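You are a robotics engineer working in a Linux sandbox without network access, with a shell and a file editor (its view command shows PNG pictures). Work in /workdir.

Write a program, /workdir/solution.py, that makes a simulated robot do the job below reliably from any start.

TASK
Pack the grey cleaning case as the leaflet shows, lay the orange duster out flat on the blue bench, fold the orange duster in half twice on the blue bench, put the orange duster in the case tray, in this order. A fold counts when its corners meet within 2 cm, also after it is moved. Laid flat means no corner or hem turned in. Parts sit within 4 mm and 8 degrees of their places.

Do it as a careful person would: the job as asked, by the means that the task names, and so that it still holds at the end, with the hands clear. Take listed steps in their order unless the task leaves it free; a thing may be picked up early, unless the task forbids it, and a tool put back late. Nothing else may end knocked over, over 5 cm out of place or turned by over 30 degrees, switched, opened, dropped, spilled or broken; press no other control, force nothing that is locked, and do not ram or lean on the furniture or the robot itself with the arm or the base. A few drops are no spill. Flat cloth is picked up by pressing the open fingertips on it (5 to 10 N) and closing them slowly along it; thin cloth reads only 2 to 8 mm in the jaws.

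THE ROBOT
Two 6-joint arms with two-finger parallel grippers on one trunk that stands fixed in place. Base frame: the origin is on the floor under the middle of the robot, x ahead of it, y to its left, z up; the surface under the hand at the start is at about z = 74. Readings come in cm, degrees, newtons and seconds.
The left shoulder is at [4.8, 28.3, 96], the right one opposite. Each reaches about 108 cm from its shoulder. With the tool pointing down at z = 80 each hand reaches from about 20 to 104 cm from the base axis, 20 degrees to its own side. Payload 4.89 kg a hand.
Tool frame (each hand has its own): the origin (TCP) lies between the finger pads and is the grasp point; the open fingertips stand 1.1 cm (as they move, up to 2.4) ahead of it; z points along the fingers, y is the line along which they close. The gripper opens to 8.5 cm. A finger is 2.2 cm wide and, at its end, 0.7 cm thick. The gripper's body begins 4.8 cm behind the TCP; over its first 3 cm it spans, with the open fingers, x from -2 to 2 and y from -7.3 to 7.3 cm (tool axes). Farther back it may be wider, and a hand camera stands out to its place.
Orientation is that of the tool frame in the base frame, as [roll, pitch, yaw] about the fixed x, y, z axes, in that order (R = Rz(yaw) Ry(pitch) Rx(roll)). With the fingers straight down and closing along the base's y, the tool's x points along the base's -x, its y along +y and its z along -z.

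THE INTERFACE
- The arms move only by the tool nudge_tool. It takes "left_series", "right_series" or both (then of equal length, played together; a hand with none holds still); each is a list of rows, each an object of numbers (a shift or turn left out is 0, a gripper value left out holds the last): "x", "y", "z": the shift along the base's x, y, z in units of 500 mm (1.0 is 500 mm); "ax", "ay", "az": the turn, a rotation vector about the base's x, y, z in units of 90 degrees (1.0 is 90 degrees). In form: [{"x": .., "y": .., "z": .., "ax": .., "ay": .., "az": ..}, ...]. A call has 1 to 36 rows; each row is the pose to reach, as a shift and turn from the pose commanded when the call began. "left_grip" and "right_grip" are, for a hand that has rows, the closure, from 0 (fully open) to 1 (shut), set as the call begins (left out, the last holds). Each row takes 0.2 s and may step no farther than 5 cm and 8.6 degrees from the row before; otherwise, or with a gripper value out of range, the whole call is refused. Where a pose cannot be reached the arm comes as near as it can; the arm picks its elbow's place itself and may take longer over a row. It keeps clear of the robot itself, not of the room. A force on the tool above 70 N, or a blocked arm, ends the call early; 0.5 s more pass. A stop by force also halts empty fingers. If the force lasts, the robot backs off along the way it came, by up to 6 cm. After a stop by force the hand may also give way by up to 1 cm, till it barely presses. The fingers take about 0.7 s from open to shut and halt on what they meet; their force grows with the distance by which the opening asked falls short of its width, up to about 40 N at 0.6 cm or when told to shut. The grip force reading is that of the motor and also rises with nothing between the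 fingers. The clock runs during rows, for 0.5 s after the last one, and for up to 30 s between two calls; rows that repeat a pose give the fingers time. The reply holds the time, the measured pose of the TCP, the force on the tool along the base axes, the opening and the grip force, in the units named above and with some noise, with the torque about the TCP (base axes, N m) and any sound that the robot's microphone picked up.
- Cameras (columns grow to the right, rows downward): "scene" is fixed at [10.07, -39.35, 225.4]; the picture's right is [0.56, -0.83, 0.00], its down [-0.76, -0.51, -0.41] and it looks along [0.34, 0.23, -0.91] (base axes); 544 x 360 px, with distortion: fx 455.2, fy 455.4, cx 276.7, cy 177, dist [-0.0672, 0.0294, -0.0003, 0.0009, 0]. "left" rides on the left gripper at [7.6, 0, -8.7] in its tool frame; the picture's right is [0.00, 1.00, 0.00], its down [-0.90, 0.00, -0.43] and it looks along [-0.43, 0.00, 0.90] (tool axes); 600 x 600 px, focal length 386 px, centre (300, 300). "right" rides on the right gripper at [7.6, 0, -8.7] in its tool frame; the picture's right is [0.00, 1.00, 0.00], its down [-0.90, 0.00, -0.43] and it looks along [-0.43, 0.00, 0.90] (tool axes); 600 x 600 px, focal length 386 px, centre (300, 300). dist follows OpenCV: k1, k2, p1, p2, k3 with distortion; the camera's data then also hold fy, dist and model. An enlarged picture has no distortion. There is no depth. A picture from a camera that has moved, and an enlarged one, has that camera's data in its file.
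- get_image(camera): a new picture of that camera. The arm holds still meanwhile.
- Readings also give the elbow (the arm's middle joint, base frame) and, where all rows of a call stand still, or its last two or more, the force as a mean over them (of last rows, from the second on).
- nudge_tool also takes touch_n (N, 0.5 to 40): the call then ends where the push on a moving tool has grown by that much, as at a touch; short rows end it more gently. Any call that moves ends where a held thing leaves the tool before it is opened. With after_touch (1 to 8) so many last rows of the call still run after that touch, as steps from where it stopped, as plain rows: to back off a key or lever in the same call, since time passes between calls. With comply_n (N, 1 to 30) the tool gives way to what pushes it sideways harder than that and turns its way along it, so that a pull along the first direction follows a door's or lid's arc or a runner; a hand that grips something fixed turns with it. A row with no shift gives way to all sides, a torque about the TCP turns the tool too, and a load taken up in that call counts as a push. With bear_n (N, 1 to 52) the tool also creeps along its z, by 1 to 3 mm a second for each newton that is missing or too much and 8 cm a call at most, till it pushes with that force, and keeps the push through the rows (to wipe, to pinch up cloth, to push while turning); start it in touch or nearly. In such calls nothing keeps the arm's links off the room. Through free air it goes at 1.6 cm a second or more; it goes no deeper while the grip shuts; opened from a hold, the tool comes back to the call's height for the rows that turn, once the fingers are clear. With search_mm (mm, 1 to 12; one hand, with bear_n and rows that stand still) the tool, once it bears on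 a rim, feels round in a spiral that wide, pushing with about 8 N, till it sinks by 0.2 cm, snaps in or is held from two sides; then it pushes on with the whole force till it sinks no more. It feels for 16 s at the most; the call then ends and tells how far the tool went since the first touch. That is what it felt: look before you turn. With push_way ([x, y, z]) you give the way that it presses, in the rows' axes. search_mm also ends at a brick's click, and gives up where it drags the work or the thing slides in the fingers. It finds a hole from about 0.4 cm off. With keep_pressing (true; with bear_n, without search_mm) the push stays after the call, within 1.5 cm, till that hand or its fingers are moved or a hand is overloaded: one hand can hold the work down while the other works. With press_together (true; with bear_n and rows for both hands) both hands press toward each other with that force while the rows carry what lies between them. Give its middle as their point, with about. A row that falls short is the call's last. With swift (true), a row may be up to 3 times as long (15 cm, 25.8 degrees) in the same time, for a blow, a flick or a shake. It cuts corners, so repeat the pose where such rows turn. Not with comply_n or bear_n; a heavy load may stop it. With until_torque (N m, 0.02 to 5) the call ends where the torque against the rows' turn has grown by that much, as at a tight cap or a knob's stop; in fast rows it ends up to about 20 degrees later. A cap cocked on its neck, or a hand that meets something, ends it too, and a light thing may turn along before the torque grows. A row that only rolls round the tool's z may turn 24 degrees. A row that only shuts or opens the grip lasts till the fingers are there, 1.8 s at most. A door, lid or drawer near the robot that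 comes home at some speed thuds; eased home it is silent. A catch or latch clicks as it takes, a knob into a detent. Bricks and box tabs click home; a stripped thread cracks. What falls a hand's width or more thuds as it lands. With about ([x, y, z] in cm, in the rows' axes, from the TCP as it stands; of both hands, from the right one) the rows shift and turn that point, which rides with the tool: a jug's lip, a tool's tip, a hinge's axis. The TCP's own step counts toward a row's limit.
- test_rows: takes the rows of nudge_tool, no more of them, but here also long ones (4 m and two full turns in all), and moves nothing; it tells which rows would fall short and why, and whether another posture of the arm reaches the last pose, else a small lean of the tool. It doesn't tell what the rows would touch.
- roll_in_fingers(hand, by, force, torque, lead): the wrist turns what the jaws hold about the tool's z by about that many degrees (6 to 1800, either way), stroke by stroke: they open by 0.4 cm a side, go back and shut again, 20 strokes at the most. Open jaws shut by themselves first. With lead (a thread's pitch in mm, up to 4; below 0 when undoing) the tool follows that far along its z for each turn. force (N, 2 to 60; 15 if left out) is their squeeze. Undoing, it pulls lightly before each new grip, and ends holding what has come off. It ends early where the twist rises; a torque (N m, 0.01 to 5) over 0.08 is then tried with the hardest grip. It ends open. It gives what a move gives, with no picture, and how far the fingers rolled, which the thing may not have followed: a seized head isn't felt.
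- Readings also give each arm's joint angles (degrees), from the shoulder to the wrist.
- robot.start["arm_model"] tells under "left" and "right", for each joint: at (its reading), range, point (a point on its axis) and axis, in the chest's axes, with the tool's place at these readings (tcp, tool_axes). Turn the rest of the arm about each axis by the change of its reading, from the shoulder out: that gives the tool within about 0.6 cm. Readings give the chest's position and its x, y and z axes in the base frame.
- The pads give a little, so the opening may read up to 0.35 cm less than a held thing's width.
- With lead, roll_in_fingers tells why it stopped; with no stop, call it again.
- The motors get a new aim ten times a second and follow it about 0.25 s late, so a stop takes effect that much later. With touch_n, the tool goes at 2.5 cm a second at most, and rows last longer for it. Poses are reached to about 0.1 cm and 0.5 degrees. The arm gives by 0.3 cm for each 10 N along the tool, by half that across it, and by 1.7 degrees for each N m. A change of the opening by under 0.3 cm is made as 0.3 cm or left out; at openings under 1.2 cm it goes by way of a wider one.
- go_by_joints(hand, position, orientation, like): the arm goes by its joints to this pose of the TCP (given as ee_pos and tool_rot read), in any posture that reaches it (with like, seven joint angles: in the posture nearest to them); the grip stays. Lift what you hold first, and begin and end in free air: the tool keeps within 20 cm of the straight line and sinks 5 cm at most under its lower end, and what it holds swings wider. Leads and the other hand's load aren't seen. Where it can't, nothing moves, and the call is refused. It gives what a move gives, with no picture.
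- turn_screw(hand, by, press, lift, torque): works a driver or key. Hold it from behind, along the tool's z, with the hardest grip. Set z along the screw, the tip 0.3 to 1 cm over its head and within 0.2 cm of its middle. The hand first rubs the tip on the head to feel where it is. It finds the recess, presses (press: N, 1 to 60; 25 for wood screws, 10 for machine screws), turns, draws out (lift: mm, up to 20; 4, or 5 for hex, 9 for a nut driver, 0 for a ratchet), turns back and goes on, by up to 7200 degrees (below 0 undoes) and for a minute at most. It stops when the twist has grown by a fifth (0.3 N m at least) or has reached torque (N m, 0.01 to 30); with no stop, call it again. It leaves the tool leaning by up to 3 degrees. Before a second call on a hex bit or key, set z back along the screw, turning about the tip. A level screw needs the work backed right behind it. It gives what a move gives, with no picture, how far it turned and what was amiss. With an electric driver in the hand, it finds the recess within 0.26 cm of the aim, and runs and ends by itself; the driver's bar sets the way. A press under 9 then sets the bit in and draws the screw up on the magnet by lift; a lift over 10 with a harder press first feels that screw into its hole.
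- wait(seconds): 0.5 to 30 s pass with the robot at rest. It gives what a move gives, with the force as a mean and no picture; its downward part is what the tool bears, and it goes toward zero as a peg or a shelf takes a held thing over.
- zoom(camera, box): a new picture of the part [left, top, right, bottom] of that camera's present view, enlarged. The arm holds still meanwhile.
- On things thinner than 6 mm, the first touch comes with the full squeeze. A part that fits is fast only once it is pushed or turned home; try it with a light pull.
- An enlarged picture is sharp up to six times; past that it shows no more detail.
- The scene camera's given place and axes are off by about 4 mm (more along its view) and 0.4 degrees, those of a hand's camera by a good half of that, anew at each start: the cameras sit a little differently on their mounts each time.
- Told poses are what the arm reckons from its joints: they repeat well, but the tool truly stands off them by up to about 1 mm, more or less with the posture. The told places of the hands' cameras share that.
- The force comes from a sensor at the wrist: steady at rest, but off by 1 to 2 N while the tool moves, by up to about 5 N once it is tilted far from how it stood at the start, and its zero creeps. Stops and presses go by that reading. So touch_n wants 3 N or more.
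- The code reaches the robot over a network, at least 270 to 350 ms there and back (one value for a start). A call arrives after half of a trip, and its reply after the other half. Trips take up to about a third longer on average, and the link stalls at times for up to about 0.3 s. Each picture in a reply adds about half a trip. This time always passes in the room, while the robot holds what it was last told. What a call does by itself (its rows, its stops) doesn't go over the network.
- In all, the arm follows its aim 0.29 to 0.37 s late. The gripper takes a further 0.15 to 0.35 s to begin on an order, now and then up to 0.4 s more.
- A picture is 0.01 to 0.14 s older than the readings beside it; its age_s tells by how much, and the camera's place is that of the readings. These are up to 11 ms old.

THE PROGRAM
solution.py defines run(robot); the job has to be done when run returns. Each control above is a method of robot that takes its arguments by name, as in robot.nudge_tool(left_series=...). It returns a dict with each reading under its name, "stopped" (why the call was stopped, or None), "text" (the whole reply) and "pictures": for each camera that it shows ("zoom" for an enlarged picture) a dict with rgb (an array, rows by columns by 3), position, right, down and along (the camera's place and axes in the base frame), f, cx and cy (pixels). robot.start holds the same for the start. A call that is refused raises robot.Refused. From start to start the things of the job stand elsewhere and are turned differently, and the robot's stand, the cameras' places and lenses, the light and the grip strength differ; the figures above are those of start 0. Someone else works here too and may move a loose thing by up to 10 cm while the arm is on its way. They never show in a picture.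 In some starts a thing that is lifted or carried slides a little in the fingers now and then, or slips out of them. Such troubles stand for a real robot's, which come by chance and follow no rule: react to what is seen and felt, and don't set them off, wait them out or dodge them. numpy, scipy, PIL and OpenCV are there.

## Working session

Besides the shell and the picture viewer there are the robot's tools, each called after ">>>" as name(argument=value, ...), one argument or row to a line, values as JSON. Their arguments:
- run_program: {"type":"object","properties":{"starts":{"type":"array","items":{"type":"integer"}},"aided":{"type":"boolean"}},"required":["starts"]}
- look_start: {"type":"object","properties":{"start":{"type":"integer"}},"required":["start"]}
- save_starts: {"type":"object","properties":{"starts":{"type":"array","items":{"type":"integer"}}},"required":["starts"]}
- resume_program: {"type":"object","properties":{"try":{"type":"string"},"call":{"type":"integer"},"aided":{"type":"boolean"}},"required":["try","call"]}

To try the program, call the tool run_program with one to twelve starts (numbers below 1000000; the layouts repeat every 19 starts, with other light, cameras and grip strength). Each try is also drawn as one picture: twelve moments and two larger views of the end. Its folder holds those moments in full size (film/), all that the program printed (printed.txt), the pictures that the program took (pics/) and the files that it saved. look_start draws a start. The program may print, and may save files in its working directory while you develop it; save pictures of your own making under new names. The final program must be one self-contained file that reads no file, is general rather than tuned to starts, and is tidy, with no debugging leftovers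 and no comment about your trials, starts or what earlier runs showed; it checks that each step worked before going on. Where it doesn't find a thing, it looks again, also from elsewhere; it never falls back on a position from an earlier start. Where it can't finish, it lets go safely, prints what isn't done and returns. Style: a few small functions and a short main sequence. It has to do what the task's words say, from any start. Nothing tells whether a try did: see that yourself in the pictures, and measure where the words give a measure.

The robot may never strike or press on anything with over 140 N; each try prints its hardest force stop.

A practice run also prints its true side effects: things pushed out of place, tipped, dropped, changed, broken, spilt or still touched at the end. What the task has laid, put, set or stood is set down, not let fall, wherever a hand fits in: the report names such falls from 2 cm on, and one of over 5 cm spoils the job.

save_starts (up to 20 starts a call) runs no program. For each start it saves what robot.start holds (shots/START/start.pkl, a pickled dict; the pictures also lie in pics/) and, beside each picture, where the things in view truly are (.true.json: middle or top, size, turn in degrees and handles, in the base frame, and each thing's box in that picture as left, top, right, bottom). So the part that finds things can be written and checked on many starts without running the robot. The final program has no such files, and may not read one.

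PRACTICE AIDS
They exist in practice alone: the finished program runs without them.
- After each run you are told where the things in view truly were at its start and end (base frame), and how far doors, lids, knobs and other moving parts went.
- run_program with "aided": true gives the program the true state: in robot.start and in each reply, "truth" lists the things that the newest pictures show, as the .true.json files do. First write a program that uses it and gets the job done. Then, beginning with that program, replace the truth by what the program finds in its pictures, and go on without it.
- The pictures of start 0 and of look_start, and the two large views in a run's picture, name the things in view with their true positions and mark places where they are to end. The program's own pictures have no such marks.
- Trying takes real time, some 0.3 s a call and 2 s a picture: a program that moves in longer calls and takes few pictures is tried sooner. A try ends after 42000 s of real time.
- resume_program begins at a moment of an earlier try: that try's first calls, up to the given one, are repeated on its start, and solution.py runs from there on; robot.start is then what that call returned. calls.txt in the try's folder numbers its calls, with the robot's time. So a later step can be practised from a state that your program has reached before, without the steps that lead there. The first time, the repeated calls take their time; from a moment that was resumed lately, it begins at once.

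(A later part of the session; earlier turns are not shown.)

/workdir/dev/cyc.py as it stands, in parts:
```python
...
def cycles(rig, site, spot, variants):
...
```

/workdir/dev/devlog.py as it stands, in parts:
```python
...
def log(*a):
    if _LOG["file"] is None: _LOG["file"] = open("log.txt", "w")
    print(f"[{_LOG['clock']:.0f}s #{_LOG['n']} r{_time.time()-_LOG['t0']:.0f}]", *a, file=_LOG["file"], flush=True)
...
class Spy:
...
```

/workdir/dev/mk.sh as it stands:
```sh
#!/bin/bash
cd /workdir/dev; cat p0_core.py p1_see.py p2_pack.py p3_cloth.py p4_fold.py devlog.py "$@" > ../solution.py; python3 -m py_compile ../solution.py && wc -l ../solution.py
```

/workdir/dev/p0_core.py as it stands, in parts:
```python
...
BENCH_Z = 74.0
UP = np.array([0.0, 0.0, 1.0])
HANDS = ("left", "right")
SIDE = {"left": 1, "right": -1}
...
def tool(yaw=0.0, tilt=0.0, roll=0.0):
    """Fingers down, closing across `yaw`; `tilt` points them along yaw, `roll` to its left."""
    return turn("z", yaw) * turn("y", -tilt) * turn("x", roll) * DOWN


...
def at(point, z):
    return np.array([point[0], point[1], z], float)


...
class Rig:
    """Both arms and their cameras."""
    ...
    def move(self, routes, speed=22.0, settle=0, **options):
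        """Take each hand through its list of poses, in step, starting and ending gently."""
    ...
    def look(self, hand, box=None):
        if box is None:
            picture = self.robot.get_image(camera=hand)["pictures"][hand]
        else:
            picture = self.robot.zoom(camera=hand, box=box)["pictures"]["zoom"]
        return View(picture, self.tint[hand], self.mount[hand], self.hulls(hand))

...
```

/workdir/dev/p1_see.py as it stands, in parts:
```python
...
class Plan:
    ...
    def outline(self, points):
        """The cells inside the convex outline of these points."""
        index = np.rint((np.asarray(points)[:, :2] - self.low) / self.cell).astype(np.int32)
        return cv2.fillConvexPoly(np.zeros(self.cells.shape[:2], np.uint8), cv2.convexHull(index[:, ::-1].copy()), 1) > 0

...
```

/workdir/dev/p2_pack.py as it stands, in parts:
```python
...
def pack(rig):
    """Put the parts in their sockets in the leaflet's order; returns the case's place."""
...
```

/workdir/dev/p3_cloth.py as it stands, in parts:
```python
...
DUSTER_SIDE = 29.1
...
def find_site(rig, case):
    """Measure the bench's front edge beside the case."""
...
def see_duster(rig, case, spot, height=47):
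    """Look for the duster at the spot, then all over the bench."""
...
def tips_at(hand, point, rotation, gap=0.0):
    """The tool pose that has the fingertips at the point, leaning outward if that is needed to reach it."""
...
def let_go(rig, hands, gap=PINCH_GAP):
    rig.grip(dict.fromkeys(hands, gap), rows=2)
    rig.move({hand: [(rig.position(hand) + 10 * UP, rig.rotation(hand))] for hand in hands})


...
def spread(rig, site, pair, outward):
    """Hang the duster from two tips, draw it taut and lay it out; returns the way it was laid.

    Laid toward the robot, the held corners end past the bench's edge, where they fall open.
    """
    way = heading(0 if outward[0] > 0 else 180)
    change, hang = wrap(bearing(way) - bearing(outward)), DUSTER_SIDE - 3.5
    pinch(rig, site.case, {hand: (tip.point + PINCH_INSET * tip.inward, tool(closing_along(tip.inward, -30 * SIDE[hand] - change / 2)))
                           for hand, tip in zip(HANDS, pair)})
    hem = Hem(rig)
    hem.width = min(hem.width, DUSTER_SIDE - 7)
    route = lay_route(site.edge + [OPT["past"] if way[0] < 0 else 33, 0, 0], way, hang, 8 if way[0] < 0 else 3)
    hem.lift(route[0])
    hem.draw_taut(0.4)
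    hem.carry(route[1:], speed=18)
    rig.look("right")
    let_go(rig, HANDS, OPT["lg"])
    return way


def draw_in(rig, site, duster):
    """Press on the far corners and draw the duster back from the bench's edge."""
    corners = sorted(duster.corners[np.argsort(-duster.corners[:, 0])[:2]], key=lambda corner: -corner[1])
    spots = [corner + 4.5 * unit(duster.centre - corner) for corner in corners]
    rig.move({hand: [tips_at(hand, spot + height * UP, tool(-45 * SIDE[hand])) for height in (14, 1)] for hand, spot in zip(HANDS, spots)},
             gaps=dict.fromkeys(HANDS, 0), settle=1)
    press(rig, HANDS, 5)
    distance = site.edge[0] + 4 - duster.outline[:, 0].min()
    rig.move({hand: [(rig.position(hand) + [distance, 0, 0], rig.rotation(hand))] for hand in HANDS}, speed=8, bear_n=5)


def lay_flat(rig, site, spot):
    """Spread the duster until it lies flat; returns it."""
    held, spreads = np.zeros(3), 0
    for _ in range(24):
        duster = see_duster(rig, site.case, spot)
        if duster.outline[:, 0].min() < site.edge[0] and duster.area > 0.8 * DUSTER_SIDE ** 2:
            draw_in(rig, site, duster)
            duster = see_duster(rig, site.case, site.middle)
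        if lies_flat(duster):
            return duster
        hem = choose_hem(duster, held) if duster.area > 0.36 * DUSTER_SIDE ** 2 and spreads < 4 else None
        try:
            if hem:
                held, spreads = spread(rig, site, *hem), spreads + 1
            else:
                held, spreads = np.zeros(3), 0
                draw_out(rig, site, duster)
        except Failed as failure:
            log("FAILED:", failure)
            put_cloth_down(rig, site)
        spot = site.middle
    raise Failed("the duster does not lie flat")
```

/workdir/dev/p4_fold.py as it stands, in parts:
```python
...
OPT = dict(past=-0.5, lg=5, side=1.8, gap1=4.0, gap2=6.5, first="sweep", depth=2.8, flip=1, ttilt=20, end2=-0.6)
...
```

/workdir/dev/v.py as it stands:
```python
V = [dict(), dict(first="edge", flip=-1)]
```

View /workdir/view/a.png

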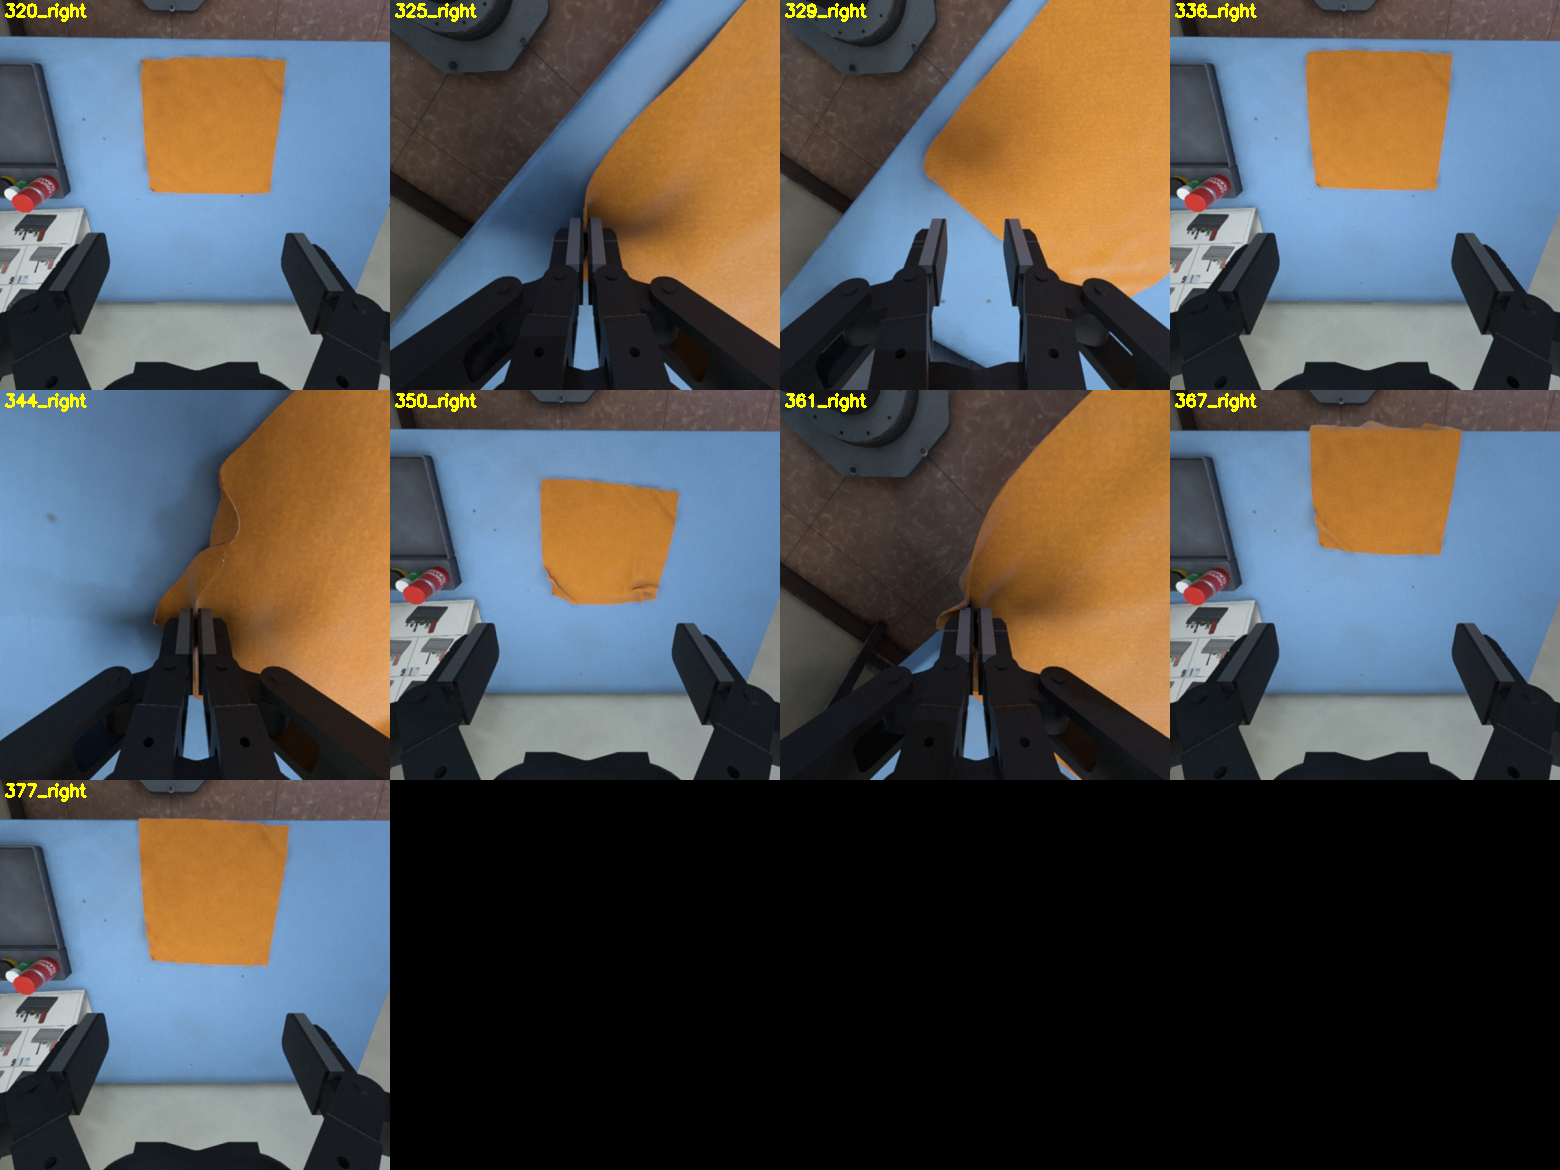

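```bash
cd /workdir/dev; grep -h -o '"name": "blue bench"[^}]*' ../runs/044_start3/truth.jsonl | head -1; python3 - <<'E'
s=open('p3_cloth.py').read()
s=s.replace('''    rig.move({hand: [tips_at(hand, spot + height * UP, tool(-45 * SIDE[hand])) for height in (14, 1)]''','''    if spots[0][1] - spots[1][1] < 14:
        return duster
    rig.move({hand: [tips_at(hand, spot + height * UP, tool(-45 * SIDE[hand])) for height in (14, 1)]''')
s=s.replace('''    distance = site.edge[0] + 4 - duster.outline[:, 0].min()
''','''    distance = np.clip(site.edge[0] + DUSTER_SIDE + 4 - min(corner[0] for corner in corners), 4, 14)
''')
s=s.replace('''speed=8, bear_n=5)
''','''speed=8, bear_n=5)
    return see_duster(rig, site.case, site.middle)
''')
s=s.replace('''        if duster.outline[:, 0].min() < site.edge[0] and duster.area > 0.8 * DUSTER_SIDE ** 2:
            draw_in(rig, site, duster)
            duster = see_duster(rig, site.case, site.middle)
''','''        if duster.outline[:, 0].min() < site.edge[0] + 0.3:
            duster = draw_in(rig, site, duster)
''')
s=s.replace('''    rig.look("right")
    let_go(rig, HANDS, OPT["lg"])''','''    let_go(rig, HANDS, OPT["lg"])''')
s=s.replace('for _ in range(24):','for _ in range(16):')
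open('p3_cloth.py','w').write(s)
E
cat > x2.py <<'E'

def run(robot):
    rig = Rig(Spy(robot))
    try:
        case = pack(rig)
        log("PACKED", case.round(2), rig.mount["right"].round(3).tolist())
        site = find_site(rig, case)
        cycles(rig, site, at(case[:2] + [11, 63], BENCH_Z), V)
    except Failed as failure:
        print("not done:", failure)
E
echo 'V = [dict(first="sweep", flip=1), dict(first="edge", flip=-1), dict(first="edge", flip=1)]' > v.py; ./mk.sh cyc.py x2.py v.py
```

```text
"name": "blue bench", "top": [74.8, -3.5, 74.0], "size": [122.0, 68.0], "yaw": -90.0
1534 ../solution.py
```

>>> run_program(
  starts=[28,25,34,30,19,20,23,24,26,27,32,36],
  aided=true,
)

```text
start 28: the program ran to its end; ended at 456 s after 176 calls; force stops 0; side effects: ck cloth on the floor; picture: runs/045_start28/film.png
truly, at the start (base frame, cm): contact cleaner can middle [37.2, 42.9, 80.2], turned -151.0 degrees; swab tube middle [47.3, 30.1, 78.4], turned 97.0 degrees; polish jar middle [48.7, -7.9, 76.7], turned -124.0 degrees; dusting brush middle [36.9, 19.3, 74.8], turned -76.0 degrees; spirit bottle middle [40.2, 3.6, 78.1], turned 159.0 degrees; dial oil vial middle [36.3, -4.8, 77.9], turned -75.0 degrees; orange duster middle [63.4, 23.4, 75.8], its own corners [[58.1, 24.2, 74.1], [58.5, 13.0, 74.3], [62.9, 25.0, 76.2], [71.5, 34.2, 74.2]], 26% lying open; blue bench top [64.8, -8.5, 74.0], turned -90.0 degrees; case tray top [44.7, -39.0, 74.4], turned -90.0 degrees; grey cleaning case middle [48.3, -39.0, 75.8], turned -90.0 degrees; leaflet middle [79.0, -42.1, 87.3], turned -78.0 degrees
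truly, at the end (base frame, cm): contact cleaner can middle [58.5, -29.2, 80.8], turned -151.0 degrees; swab tube middle [58.4, -33.7, 79.0], turned 65.0 degrees; polish jar middle [58.2, -38.1, 77.4], turned -125.0 degrees; dusting brush middle [58.3, -42.2, 80.7], turned -91.0 degrees; spirit bottle middle [58.2, -45.7, 78.7], turned 158.0 degrees; dial oil vial middle [58.0, -49.3, 78.5], turned -76.0 degrees; blue bench top [64.8, -8.5, 74.0], turned -90.0 degrees; case tray top [44.3, -38.5, 74.4], turned -91.0 degrees
not done: the duster is not in sight

start 25: the program ran to its end; ended at 1358 s after 545 calls; force stops 0; side effects: none; picture: runs/045_start25/film.png
truly, at the start (base frame, cm): contact cleaner can middle [70.4, 41.8, 80.2], turned 47.0 degrees; swab tube middle [66.6, 11.9, 78.4], turned 165.0 degrees; polish jar middle [56.5, 39.6, 76.7], turned -58.0 degrees; dusting brush middle [69.3, 27.7, 74.8], turned -85.0 degrees; spirit bottle middle [58.3, 20.2, 78.1], turned -130.0 degrees; dial oil vial middle [63.1, 1.7, 77.9], turned -122.0 degrees; orange duster middle [79.5, 34.2, 76.2], its own corners [[73.8, 33.9, 74.1], [78.8, 23.9, 74.1], [74.2, 30.8, 76.8], [86.4, 45.2, 74.1]], 23% lying open; blue bench top [84.8, -3.5, 74.0], turned -90.0 degrees; case tray top [64.7, -34.0, 74.4], turned -90.0 degrees; grey cleaning case middle [68.3, -34.0, 75.8], turned -90.0 degrees
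truly, at the end (base frame, cm): contact cleaner can middle [78.6, -24.3, 80.8], turned 91.0 degrees; polish jar middle [78.6, -33.2, 77.4], turned -57.0 degrees; dusting brush middle [78.6, -37.3, 80.7], turned -90.0 degrees; spirit bottle middle [78.7, -40.8, 78.7], turned -130.0 degrees; orange duster middle [60.8, 13.3, 74.2], its own corners [[54.4, -1.8, 74.4], [54.8, -1.3, 74.5], [53.4, 27.7, 74.5], [53.4, 27.4, 74.1]], 52% lying open; blue bench top [84.8, -3.5, 74.0], turned -90.0 degrees

start 34: the program crashed; ended at 659 s after 264 calls; force stops 0; side effects: ck cloth is still touched; picture: runs/045_start34/film.png
truly, at the start (base frame, cm): contact cleaner can middle [67.4, -4.0, 80.2], turned 37.0 degrees; swab tube middle [68.7, 8.8, 78.4], turned 114.0 degrees; polish jar middle [58.1, 38.5, 76.7], turned 47.0 degrees; dusting brush middle [56.8, 18.7, 74.8], turned -98.0 degrees; spirit bottle middle [69.2, 31.4, 78.1], turned -158.0 degrees; dial oil vial middle [67.0, 13.5, 77.9], turned -61.0 degrees; orange duster middle [81.1, 23.1, 75.9], its own corners [[77.1, 23.9, 74.1], [84.1, 16.5, 74.1], [77.0, 20.4, 79.8], [84.5, 35.8, 74.5]], 23% lying open; blue bench top [84.8, -8.5, 74.0], turned -90.0 degrees; case tray top [64.7, -39.0, 74.4], turned -90.0 degrees; grey cleaning case middle [68.3, -39.0, 75.8], turned -90.0 degrees
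truly, at the end (base frame, cm): contact cleaner can middle [78.7, -29.4, 80.8], turned 36.0 degrees; swab tube middle [78.6, -33.9, 79.0], turned 114.0 degrees; polish jar middle [78.7, -38.3, 77.4], turned 47.0 degrees; dusting brush middle [78.7, -42.3, 80.7], turned -90.0 degrees; spirit bottle middle [78.7, -45.8, 78.7], turned -159.0 degrees; dial oil vial middle [78.7, -49.5, 78.5], turned -61.0 degrees; orange duster middle [67.6, 15.9, 93.4], its own corners [[66.7, 11.6, 79.3], [60.4, 16.4, 97.6], [65.2, 13.5, 91.6], [70.9, 17.5, 77.9]], 14% lying open; blue bench top [84.8, -8.5, 74.0], turned -90.0 degrees; case tray top [64.7, -39.0, 74.4], turned -90.0 degrees
Traceback (most recent call last):
  File "solution.py", line 1531, in run
    cycles(rig, site, at(case[:2] + [11, 63], BENCH_Z), V)
    ~~~~~~^^^^^^^^^^^^^^^^^^^^^^^^^^^^^^^^^^^^^^^^^^^^^^^^
  File "solution.py", line 1514, in cycles
    duster = lay_flat(rig, site, spot)
  File "solution.py", line 1326, in lay_flat
    draw_out(rig, site, duster)
    ~~~~~~~~^^^^^^^^^^^^^^^^^^^
  File "solution.py", line 1252, in draw_out
    carry_cloth(rig, {hand: route})
    ~~~~~~~~~~~^^^^^^^^^^^^^^^^^^^^
  File "solution.py", line 1168, in carry_cloth
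    stopped = rig.move({hand: [tips_at(hand, *step) for step in route] for hand, route in routes.items()}, **options)
  File "solution.py", line 255, in move
    return self.play(paths, **options)
           ~~~~~~~~~^^^^^^^^^^^^^^^^^^
  File "solution.py", line 233, in play
    self.state = self.robot.nudge_tool(**options)
                 ~~~~~~~~~~~~~~~~~~~~~^^^^^^^^^^^
  File "solution.py", line 1457, in call
    return s._note(f(**kw))
                   ~^^^^^^
Refused: row 1 steps farther than a row can; nothing moved

start 30: the program ran to its end; ended at 628 s after 275 calls; force stops 0; side effects: none; picture: runs/045_start30/film.png
truly, at the start (base frame, cm): contact cleaner can middle [53.3, 28.5, 80.2], turned 115.0 degrees; swab tube middle [57.6, -3.9, 78.4], turned -156.0 degrees; polish jar middle [53.9, 8.9, 76.7], turned 18.0 degrees; dusting brush middle [62.6, 19.9, 74.8], turned -67.0 degrees; spirit bottle middle [69.9, 38.0, 78.1], turned 137.0 degrees; dial oil vial middle [56.1, -8.8, 77.9], turned -98.0 degrees; orange duster middle [75.5, 21.9, 76.3], its own corners [[70.4, 20.7, 74.1], [76.4, 11.8, 74.1], [75.9, 14.3, 79.2], [80.3, 35.0, 74.1]], 22% lying open; blue bench top [79.8, -13.5, 74.0], turned -90.0 degrees; case tray top [59.7, -44.0, 74.4], turned -90.0 degrees; grey cleaning case middle [63.3, -44.0, 75.8], turned -90.0 degrees
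truly, at the end (base frame, cm): contact cleaner can middle [73.7, -34.4, 80.8], turned 120.0 degrees; swab tube middle [73.6, -38.9, 79.0], turned -156.0 degrees; polish jar middle [73.6, -43.3, 77.4], turned 18.0 degrees; dusting brush middle [73.6, -47.3, 80.7], turned -90.0 degrees; spirit bottle middle [64.1, -20.9, 75.7], turned 180.0 degrees; dial oil vial middle [56.1, -8.8, 77.9], turned -98.0 degrees; orange duster middle [75.5, 21.9, 76.3], its own corners [[70.4, 20.7, 74.1], [76.4, 11.8, 74.1], [75.9, 14.3, 79.2], [80.3, 35.0, 74.1]], 22% lying open; blue bench top [79.8, -13.5, 74.0], turned -90.0 degrees; case tray top [59.7, -44.0, 74.4], turned -90.0 degrees; grey cleaning case middle [63.3, -44.0, 75.8], turned -90.0 degrees; leaflet middle [94.7, -38.6, 87.3], turned -78.0 degrees
not done: the spirit bottle is not packed

start 19: the program ran to its end; ended at 671 s after 264 calls; force stops 0; side effects: ck cloth on the floor; picture: runs/045_start19/film.png
truly, at the start (base frame, cm): contact cleaner can middle [36.7, 38.3, 80.2], turned 99.0 degrees; swab tube middle [36.3, 12.9, 78.4], turned 127.0 degrees; polish jar middle [40.7, -2.4, 76.7], turned -133.0 degrees; dusting brush middle [48.4, 22.5, 74.8], turned -128.0 degrees; spirit bottle middle [43.9, 13.0, 78.1], turned -72.0 degrees; dial oil vial middle [49.8, -7.9, 77.9], turned -105.0 degrees; orange duster middle [60.5, 21.0, 75.8], its own corners [[56.3, 20.9, 74.1], [57.4, 9.4, 74.7], [54.6, 17.8, 76.2], [69.0, 28.8, 74.1]], 22% lying open; blue bench top [69.8, -13.5, 74.0], turned -90.0 degrees; case tray top [49.7, -44.0, 74.4], turned -90.0 degrees; leaflet middle [87.8, -42.9, 87.3], turned -101.0 degrees; grey cleaning case middle [53.3, -44.0, 75.8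], turned -90.0 degrees
truly, at the end (base frame, cm): contact cleaner can middle [63.6, -34.4, 80.8], turned -155.0 degrees; swab tube middle [63.6, -39.0, 79.0], turned 171.0 degrees; polish jar middle [63.6, -43.3, 77.4], turned -133.0 degrees; orange duster middle [33.1, 9.2, 1.8], its own corners [[27.0, 4.3, 0.1], [40.8, 10.5, 0.1], [34.5, 8.8, 0.3], [35.6, -3.4, 1.8]], 22% lying open; blue bench top [69.8, -13.5, 74.0], turned -90.0 degrees; case tray top [49.7, -44.0, 74.4], turned -90.0 degrees
not done: the duster is not in sight

start 20: the program ran to its end; ended at 872 s after 358 calls; force stops 0; side effects: none; picture: runs/045_start20/film.png
truly, at the start (base frame, cm): contact cleaner can middle [49.5, 24.0, 80.2], turned -93.0 degrees; swab tube middle [60.4, 14.9, 78.4], turned -42.0 degrees; polish jar middle [41.0, 25.6, 76.7], turned 8.0 degrees; dusting brush middle [50.6, 35.9, 74.8], turned -91.0 degrees; spirit bottle middle [42.7, 39.6, 78.1], turned -165.0 degrees; dial oil vial middle [40.6, 17.8, 77.9], turned -119.0 degrees; orange duster middle [66.6, 31.3, 76.0], its own corners [[61.9, 30.1, 74.1], [69.9, 23.9, 74.1], [62.1, 25.6, 79.4], [71.8, 44.1, 74.3]], 24% lying open; blue bench top [69.8, 1.5, 74.0], turned -90.0 degrees; case tray top [49.7, -29.0, 74.4], turned -90.0 degrees; grey cleaning case middle [53.3, -29.0, 75.8], turned -90.0 degrees; leaflet middle [86.7, -23.3, 87.3], turned -72.0 degrees
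truly, at the end (base frame, cm): contact cleaner can middle [63.7, -19.3, 80.8], turned -138.0 degrees; swab tube middle [63.5, -24.0, 79.0], turned -42.0 degrees; polish jar middle [63.5, -28.2, 77.4], turned 9.0 degrees; dusting brush middle [63.5, -32.4, 80.7], turned -90.0 degrees; spirit bottle middle [63.5, -36.0, 78.7], turned -31.0 degrees; dial oil vial middle [63.6, -39.5, 78.5], turned -120.0 degrees; orange duster middle [44.3, 17.7, 73.6], its own corners [[33.9, 32.2, 69.0], [33.2, 4.8, 68.9], [57.9, 3.2, 74.2], [55.5, 29.0, 74.8]], 82% lying open; blue bench top [69.8, 1.5, 74.0], turned -90.0 degrees; case tray top [49.7, -29.0, 74.4], turned -90.0 degrees
not done: the duster does not lie flat

start 23: the program ran to its end; ended at 836 s after 351 calls; force stops 0; side effects: ck cloth on the floor; picture: runs/045_start23/film.png
truly, at the start (base frame, cm): contact cleaner can middle [41.2, 48.8, 80.2], turned 16.0 degrees; swab tube middle [57.1, 14.3, 78.4], turned 71.0 degrees; polish jar middle [53.2, 8.3, 76.7], turned 114.0 degrees; dusting brush middle [52.2, 35.9, 74.8], turned -76.0 degrees; spirit bottle middle [44.1, 38.8, 78.1], turned 20.0 degrees; dial oil vial middle [54.1, 27.3, 77.9], turned -90.0 degrees; orange duster middle [65.6, 38.1, 76.1], its own corners [[61.2, 39.3, 74.1], [64.4, 28.3, 74.1], [59.3, 35.7, 76.6], [73.4, 48.2, 74.5]], 20% lying open; blue bench top [69.8, 1.5, 74.0], turned -90.0 degrees; case tray top [49.7, -29.0, 74.4], turned -90.0 degrees; leaflet middle [79.4, -28.3, 87.3], turned -91.0 degrees; grey cleaning case middle [53.3, -29.0, 75.8], turned -90.0 degrees
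truly, at the end (base frame, cm): contact cleaner can middle [63.7, -19.1, 80.8], turned 30.0 degrees; swab tube middle [63.6, -23.7, 79.0], turned 70.0 degrees; polish jar middle [63.5, -28.1, 77.4], turned 113.0 degrees; dusting brush middle [63.4, -32.1, 80.7], turned -91.0 degrees; spirit bottle middle [63.3, -35.7, 78.7], turned 154.0 degrees; dial oil vial middle [63.1, -39.3, 78.5], turned -136.0 degrees; orange duster middle [32.3, 25.6, 1.4], its own corners [[34.9, 23.8, 0.1], [30.7, 10.8, 0.1], [20.8, 30.2, 0.1], [41.4, 34.9, 0.1]], 33% lying open; blue bench top [69.8, 1.5, 74.0], turned -90.0 degrees; case tray top [49.5, -28.5, 74.4], turned -91.0 degrees; grey cleaning case middle [53.1, -28.6, 75.8], turned -91.0 degrees
not done: the duster does not lie flat

start 24: the program ran to its end; ended at 829 s after 354 calls; force stops 0; side effects: ck cloth on the floor; picture: runs/045_start24/film.png
truly, at the start (base frame, cm): contact cleaner can middle [65.4, 51.2, 80.2], turned 158.0 degrees; swab tube middle [65.3, 19.1, 78.4], turned 90.0 degrees; polish jar middle [48.8, 25.1, 76.7], turned 86.0 degrees; dusting brush middle [54.9, 38.2, 74.8], turned -110.0 degrees; spirit bottle middle [63.1, 9.5, 78.1], turned -180.0 degrees; dial oil vial middle [65.3, 24.9, 77.9], turned -127.0 degrees; orange duster middle [72.8, 34.3, 76.2], its own corners [[67.3, 34.0, 74.1], [72.2, 23.7, 74.1], [67.5, 34.7, 78.0], [78.5, 45.2, 74.1]], 20% lying open; blue bench top [79.8, 1.5, 74.0], turned -90.0 degrees; case tray top [59.7, -29.0, 74.4], turned -90.0 degrees; grey cleaning case middle [63.3, -29.0, 75.8], turned -90.0 degrees
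truly, at the end (base frame, cm): contact cleaner can middle [73.6, -19.3, 80.8], turned 147.0 degrees; swab tube middle [73.5, -24.0, 79.0], turned 179.0 degrees; polish jar middle [73.6, -28.3, 77.4], turned 86.0 degrees; dusting brush middle [73.6, -32.4, 80.7], turned -90.0 degrees; spirit bottle middle [73.6, -36.0, 78.7], turned 168.0 degrees; dial oil vial middle [73.6, -39.6, 78.5], turned -156.0 degrees; orange duster middle [44.9, 16.5, 1.0], its own corners [[41.3, 14.2, 0.1], [54.5, 5.8, 0.1], [39.2, 11.7, 0.9], [46.0, 35.0, 0.1]], 41% lying open; blue bench top [79.8, 1.5, 74.0], turned -90.0 degrees; case tray top [59.7, -29.0, 74.4], turned -90.0 degrees
not done: the duster does not lie flat

start 26: the program crashed; ended at 622 s after 259 calls; force stops 0; side effects: ck cloth is still touched; picture: runs/045_start26/film.png
truly, at the start (base frame, cm): contact cleaner can middle [44.6, 37.1, 80.2], turned 149.0 degrees; swab tube middle [46.9, 2.7, 78.4], turned -166.0 degrees; polish jar middle [62.2, 43.2, 76.7], turned -166.0 degrees; dusting brush middle [54.9, 20.3, 74.8], turned -118.0 degrees; spirit bottle middle [54.6, 6.5, 78.1], turned 24.0 degrees; dial oil vial middle [46.7, 14.8, 77.9], turned -79.0 degrees; orange duster middle [64.7, 29.7, 75.8], its own corners [[59.8, 30.9, 74.1], [63.5, 21.6, 74.1], [65.0, 20.3, 76.6], [71.5, 43.4, 74.1]], 26% lying open; blue bench top [74.8, -3.5, 74.0], turned -90.0 degrees; case tray top [54.7, -34.0, 74.4], turned -90.0 degrees; grey cleaning case middle [58.3, -34.0, 75.8], turned -90.0 degrees
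truly, at the end (base frame, cm): swab tube middle [68.5, -28.8, 79.0], turned -151.0 degrees; polish jar middle [68.6, -33.2, 77.4], turned -136.0 degrees; dusting brush middle [68.6, -37.1, 80.7], turned -90.0 degrees; spirit bottle middle [68.5, -40.8, 78.7], turned 24.0 degrees; dial oil vial middle [68.7, -44.4, 78.5], turned -79.0 degrees; orange duster middle [57.3, 24.1, 96.4], its own corners [[56.7, 21.7, 84.1], [62.3, 24.7, 86.8], [58.8, 23.4, 90.6], [51.9, 25.3, 87.9]], 15% lying open; blue bench top [74.8, -3.5, 74.0], turned -90.0 degrees; case tray top [54.7, -33.9, 74.4], turned -90.0 degrees
Traceback (most recent call last):
  File "solution.py", line 1531, in run
    cycles(rig, site, at(case[:2] + [11, 63], BENCH_Z), V)
    ~~~~~~^^^^^^^^^^^^^^^^^^^^^^^^^^^^^^^^^^^^^^^^^^^^^^^^
  File "solution.py", line 1514, in cycles
    duster = lay_flat(rig, site, spot)
  File "solution.py", line 1326, in lay_flat
    draw_out(rig, site, duster)
    ~~~~~~~~^^^^^^^^^^^^^^^^^^^
  File "solution.py", line 1252, in draw_out
    carry_cloth(rig, {hand: route})
    ~~~~~~~~~~~^^^^^^^^^^^^^^^^^^^^
  File "solution.py", line 1168, in carry_cloth
    stopped = rig.move({hand: [tips_at(hand, *step) for step in route] for hand, route in routes.items()}, **options)
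  File "solution.py", line 255, in move
    return self.play(paths, **options)
           ~~~~~~~~~^^^^^^^^^^^^^^^^^^
  File "solution.py", line 233, in play
    self.state = self.robot.nudge_tool(**options)
                 ~~~~~~~~~~~~~~~~~~~~~^^^^^^^^^^^
  File "solution.py", line 1457, in call
    return s._note(f(**kw))
                   ~^^^^^^
Refused: row 1 steps farther than a row can; nothing moved

start 27: the program ran to its end; ended at 762 s after 314 calls; force stops 0; side effects: ck cloth on the floor; picture: runs/045_start27/film.png
truly, at the start (base frame, cm): contact cleaner can middle [57.0, 30.1, 80.2], turned 4.0 degrees; swab tube middle [57.6, 1.8, 78.4], turned -130.0 degrees; polish jar middle [56.9, 40.9, 76.7], turned 18.0 degrees; dusting brush middle [65.6, 30.0, 74.8], turned -78.0 degrees; spirit bottle middle [71.0, 39.5, 78.1], turned 9.0 degrees; dial oil vial middle [58.2, -4.0, 77.9], turned -83.0 degrees; orange duster middle [79.9, 22.9, 75.6], its own corners [[75.7, 23.4, 74.1], [78.6, 13.8, 74.1], [72.0, 23.4, 74.1], [89.0, 33.4, 74.1]], 23% lying open; blue bench top [84.8, -8.5, 74.0], turned -90.0 degrees; case tray top [64.7, -39.0, 74.4], turned -90.0 degrees; grey cleaning case middle [68.3, -39.0, 75.8], turned -90.0 degrees
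truly, at the end (base frame, cm): contact cleaner can middle [78.6, -29.4, 80.8], turned 138.0 degrees; swab tube middle [78.6, -33.9, 79.0], turned -129.0 degrees; polish jar middle [78.5, -38.3, 77.4], turned 16.0 degrees; dusting brush middle [78.6, -42.4, 80.7], turned -90.0 degrees; spirit bottle middle [78.5, -45.9, 78.7], turned 10.0 degrees; dial oil vial middle [78.5, -49.6, 78.5], turned -83.0 degrees; orange duster middle [49.0, 2.5, 1.6], its own corners [[52.2, 0.8, 0.1], [47.0, -8.6, 0.1], [47.0, 16.4, 0.1], [50.6, -7.5, 1.3]], 30% lying open; blue bench top [84.8, -8.5, 74.0], turned -90.0 degrees; case tray top [64.7, -39.0, 74.4], turned -90.0 degrees
not done: the duster does not lie flat

start 32: the program ran to its end; ended at 711 s after 284 calls; force stops 0; side effects: ck cloth on the floor; picture: runs/045_start32/film.png
truly, at the start (base frame, cm): contact cleaner can middle [58.9, 35.0, 80.2], turned 18.0 degrees; swab tube middle [56.2, 27.0, 78.4], turned 159.0 degrees; polish jar middle [45.7, 19.7, 76.7], turned -148.0 degrees; dusting brush middle [51.7, 16.1, 74.8], turned -84.0 degrees; spirit bottle middle [56.1, -7.3, 78.1], turned 91.0 degrees; dial oil vial middle [57.7, 18.1, 77.9], turned -113.0 degrees; orange duster middle [73.0, 18.7, 75.9], its own corners [[67.6, 18.4, 74.1], [73.0, 9.3, 74.1], [84.5, 14.0, 74.1], [77.0, 29.7, 74.1]], 29% lying open; blue bench top [74.8, -8.5, 74.0], turned -90.0 degrees; case tray top [54.7, -39.0, 74.4], turned -90.0 degrees; grey cleaning case middle [58.3, -39.0, 75.8], turned -90.0 degrees; leaflet middle [92.5, -40.6, 87.3], turned -78.0 degrees
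truly, at the end (base frame, cm): contact cleaner can middle [68.6, -29.3, 80.8], turned 3.0 degrees; swab tube middle [68.6, -33.9, 79.0], turned -81.0 degrees; polish jar middle [68.6, -38.3, 77.4], turned -74.0 degrees; dusting brush middle [68.6, -42.2, 80.7], turned -90.0 degrees; spirit bottle middle [68.6, -45.8, 78.7], turned 90.0 degrees; dial oil vial middle [68.6, -49.5, 78.5], turned -114.0 degrees; orange duster middle [42.8, 13.7, 1.0], its own corners [[44.4, 4.0, 0.1], [47.6, 0.0, 1.5], [52.1, 15.4, 1.4], [44.4, 29.4, 1.6]], 37% lying open; blue bench top [74.8, -8.5, 74.0], turned -90.0 degrees; case tray top [54.7, -39.0, 74.4], turned -90.0 degrees
not done: the duster is not in sight

start 36: the program ran to its end; ended at 1226 s after 469 calls; force stops 0; side effects: ck cloth on the floor; picture: runs/045_start36/film.png
truly, at the start (base frame, cm): contact cleaner can middle [51.4, 42.6, 80.2], turned 162.0 degrees; swab tube middle [37.9, 1.3, 78.4], turned -147.0 degrees; polish jar middle [46.6, 19.4, 76.7], turned -84.0 degrees; dusting brush middle [54.4, 27.5, 74.8], turned -80.0 degrees; spirit bottle middle [44.6, 4.9, 78.1], turned 101.0 degrees; dial oil vial middle [54.9, 9.5, 77.9], turned -126.0 degrees; orange duster middle [67.5, 29.3, 76.2], its own corners [[62.0, 29.3, 74.1], [65.4, 18.4, 74.7], [67.1, 25.5, 83.3], [72.6, 41.9, 74.4]], 25% lying open; blue bench top [69.8, -3.5, 74.0], turned -90.0 degrees; case tray top [49.7, -34.0, 74.4], turned -90.0 degrees; grey cleaning case middle [53.3, -34.0, 75.8], turned -90.0 degrees; leaflet middle [89.5, -29.0, 87.3], turned -79.0 degrees
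truly, at the end (base frame, cm): contact cleaner can middle [62.6, -14.7, 80.8], turned -180.0 degrees; swab tube middle [62.4, -19.3, 79.0], turned -33.0 degrees; polish jar middle [62.4, -23.7, 77.4], turned -72.0 degrees; dusting brush middle [62.3, -27.7, 80.7], turned -91.0 degrees; spirit bottle middle [62.4, -31.3, 78.7], turned 100.0 degrees; dial oil vial middle [62.4, -34.9, 78.5], turned -126.0 degrees; orange duster middle [34.9, 21.3, 1.1], its own corners [[28.3, 11.9, 0.3], [35.8, 10.2, 0.4], [39.1, 38.0, 0.1], [41.9, 27.2, 0.1]], 29% lying open; blue bench top [69.8, -3.5, 74.0], turned -90.0 degrees; case tray top [48.5, -24.3, 74.4], turned -90.0 degrees
not done: the duster is not in sight
```

```bash
cd /workdir/runs; for s in 28 19 23 24 27 32 36 20 25; do echo "== $s $(grep -E '\] edge' 045_start$s/log.txt | cut -d']' -f2-)"; sed -n '/\] edge /,$p' 045_start$s/log.txt | python3 -c "
import sys,re
out=[]
for l in sys.stdin:
    l=re.sub(r'^\[[^]]*\] ','',l.strip())
    if l.startswith('duster'):
        m=re.search(r\"'open', ([0-9.]+), 'z', \[([^]]*)\]\",l); z=[float(v.replace('np.float64(','').rstrip(')')) for v in m.group(2).split(',')]
        out.append(m.group(1)+('v%d'%-min(z) if min(z)<-1 else ''))
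    elif l.startswith('hem'): out.append('h'+l.split()[1])
    elif l.startswith('pinched'): out.append('P2' if 'left' in l and 'right' in l else 'P1')
    elif l.startswith('FAILED'): out.append('F:'+l.split()[-1])
    elif l.startswith('REC'): out.append('<'+' '.join(l.split()[1:5])+'>')
print(' '.join(out))
"; done
```

```text
== 28  edge [30.1 10.  74. ]
0.26 P1 0.58 h-3.9 P2
== 19  edge [35. 10. 74.]
0.22 P1 0.37 P1 0.74 h-1.3 P2 0.97 <0 flat 0 0> P2 0.5 <0 one 0.8 2> P2 0.26 <0 two 1.2 6> 0.26 <0 tray 2.3 6> 0.26 P1 0.34 P1 0.29 P1 0.41 h-3.8 P2
== 23  edge [35.         18.23906029 74.        ]
0.2 P1 0.42 h-4.1 P2 0.43v10 h-3.6 P2 F:duster 0.36v15 P1 F:duster 0.32v17 P1 F:duster 0.33v73 P1 F:duster 0.33v73 P1 F:duster 0.33v73 P1 F:duster 0.33v73 P1 F:duster 0.33v73 P1 F:duster 0.33v73 P1 F:duster 0.33v73 P1 F:duster 0.33v73 P1 F:duster 0.33v73 P1 F:duster 0.33v73 P1 F:duster 0.33v73 P1 F:duster
== 24  edge [44.8        18.01964057 74.        ]
0.2 P1 0.49 h-4.8 P2 0.41v73 P1 F:duster 0.41v73 P1 F:duster 0.41v73 P1 F:duster 0.41v73 P1 F:duster 0.41v73 P1 F:duster 0.41v73 P1 F:duster 0.41v73 P1 F:duster 0.41v73 P1 F:duster 0.41v73 P1 F:duster 0.41v73 P1 F:duster 0.41v73 P1 F:duster 0.41v73 P1 F:duster 0.41v73 P1 F:duster 0.41v73 P1 F:duster
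== 27  edge [49.9 10.  74. ]
0.23 P1 0.35 P1 0.24 P1 0.42 h-3.4 P2 0.45 h-2.8 P2 0.39v3 h-7.7 P2 0.3v73 F:duster 0.3v73 F:duster 0.3v73 F:duster 0.3v73 F:duster 0.3v73 F:duster 0.3v73 F:duster 0.3v73 F:duster 0.3v73 F:duster 0.3v73 F:duster 0.3v73 F:duster
== 32  edge [39.9 10.  74. ]
0.29 P1 0.45 h-5.5 P2 0.41 h-6.4 P2 0.58v9 h-3.5 P2 F:duster 0.58v9 h-5.4 P2 0.92 h-3.2 P2 F:duster 0.9 h-5.1 P2 0.93 P1 0.45 h-26.5 P1 0.21 P1 0.44 h-5.8 P2
== 36  edge [35.         22.83221675 74.        ]
0.25 P1 0.45 h-6.8 P2 0.58v6 h-4.1 P2 F:duster
== 20  edge [35.         18.08035723 74.        ]
0.24 P1 0.63 h-4.6 P2 0.91 h-4.3 P2 F:duster 0.89 h-6.2 F:duster 0.89 h-4.6 P2 F:fingers 0.22 P1 0.42 h-2.9 P2 F:fingers 0.34 P1 0.62 h-4.1 P2 0.75v10 0.98 h-3.1 P2 0.86v4 1.0 h-1.9 P2 0.87v4 0.99 h-3.5 P2 F:duster 0.94 h-4.3 P2 0.82v5 0.98 P1 0.54 h-6.9 P2 0.9 h-1.5 P2
== 25  edge [50.         13.09364789 74.        ]
0.23 P1 0.3 P1 0.41 h-5.2 P2 0.43 h-3.2 P2 0.61v5 0.85 h0.4 P2 F:duster 0.82 h-2.1 P2 F:duster 0.8 h-3.9 P2 0.93 h-0.1 P2 0.84v4 0.99 <0 flat 0 0> P2 0.51 <0 one 1.3 2> F:duster 0.51 h-0.3 P2 0.57 0.59 h0.3 P2 F:duster 0.55 h-3.0 P2 0.6 0.63 h0.5 P2 0.93 h0.2 P2 F:fingers 0.25 P1 0.37 P1 F:duster 0.37 P1 0.44 h-4.2 P2 0.47v16 0.95v2 h-0.9 P2 0.95 h-0.6 P2 0.86v4 1.0 <1 flat 0 0> P2 0.51 <1 one 1.0 2> F:duster 0.51 h-0.9 P2 F:duster 0.48 h-1.4 P2 0.85v4 0.99 <2 flat 0 0> P2 0.52 <2 one 0.6 2> F:duster
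```

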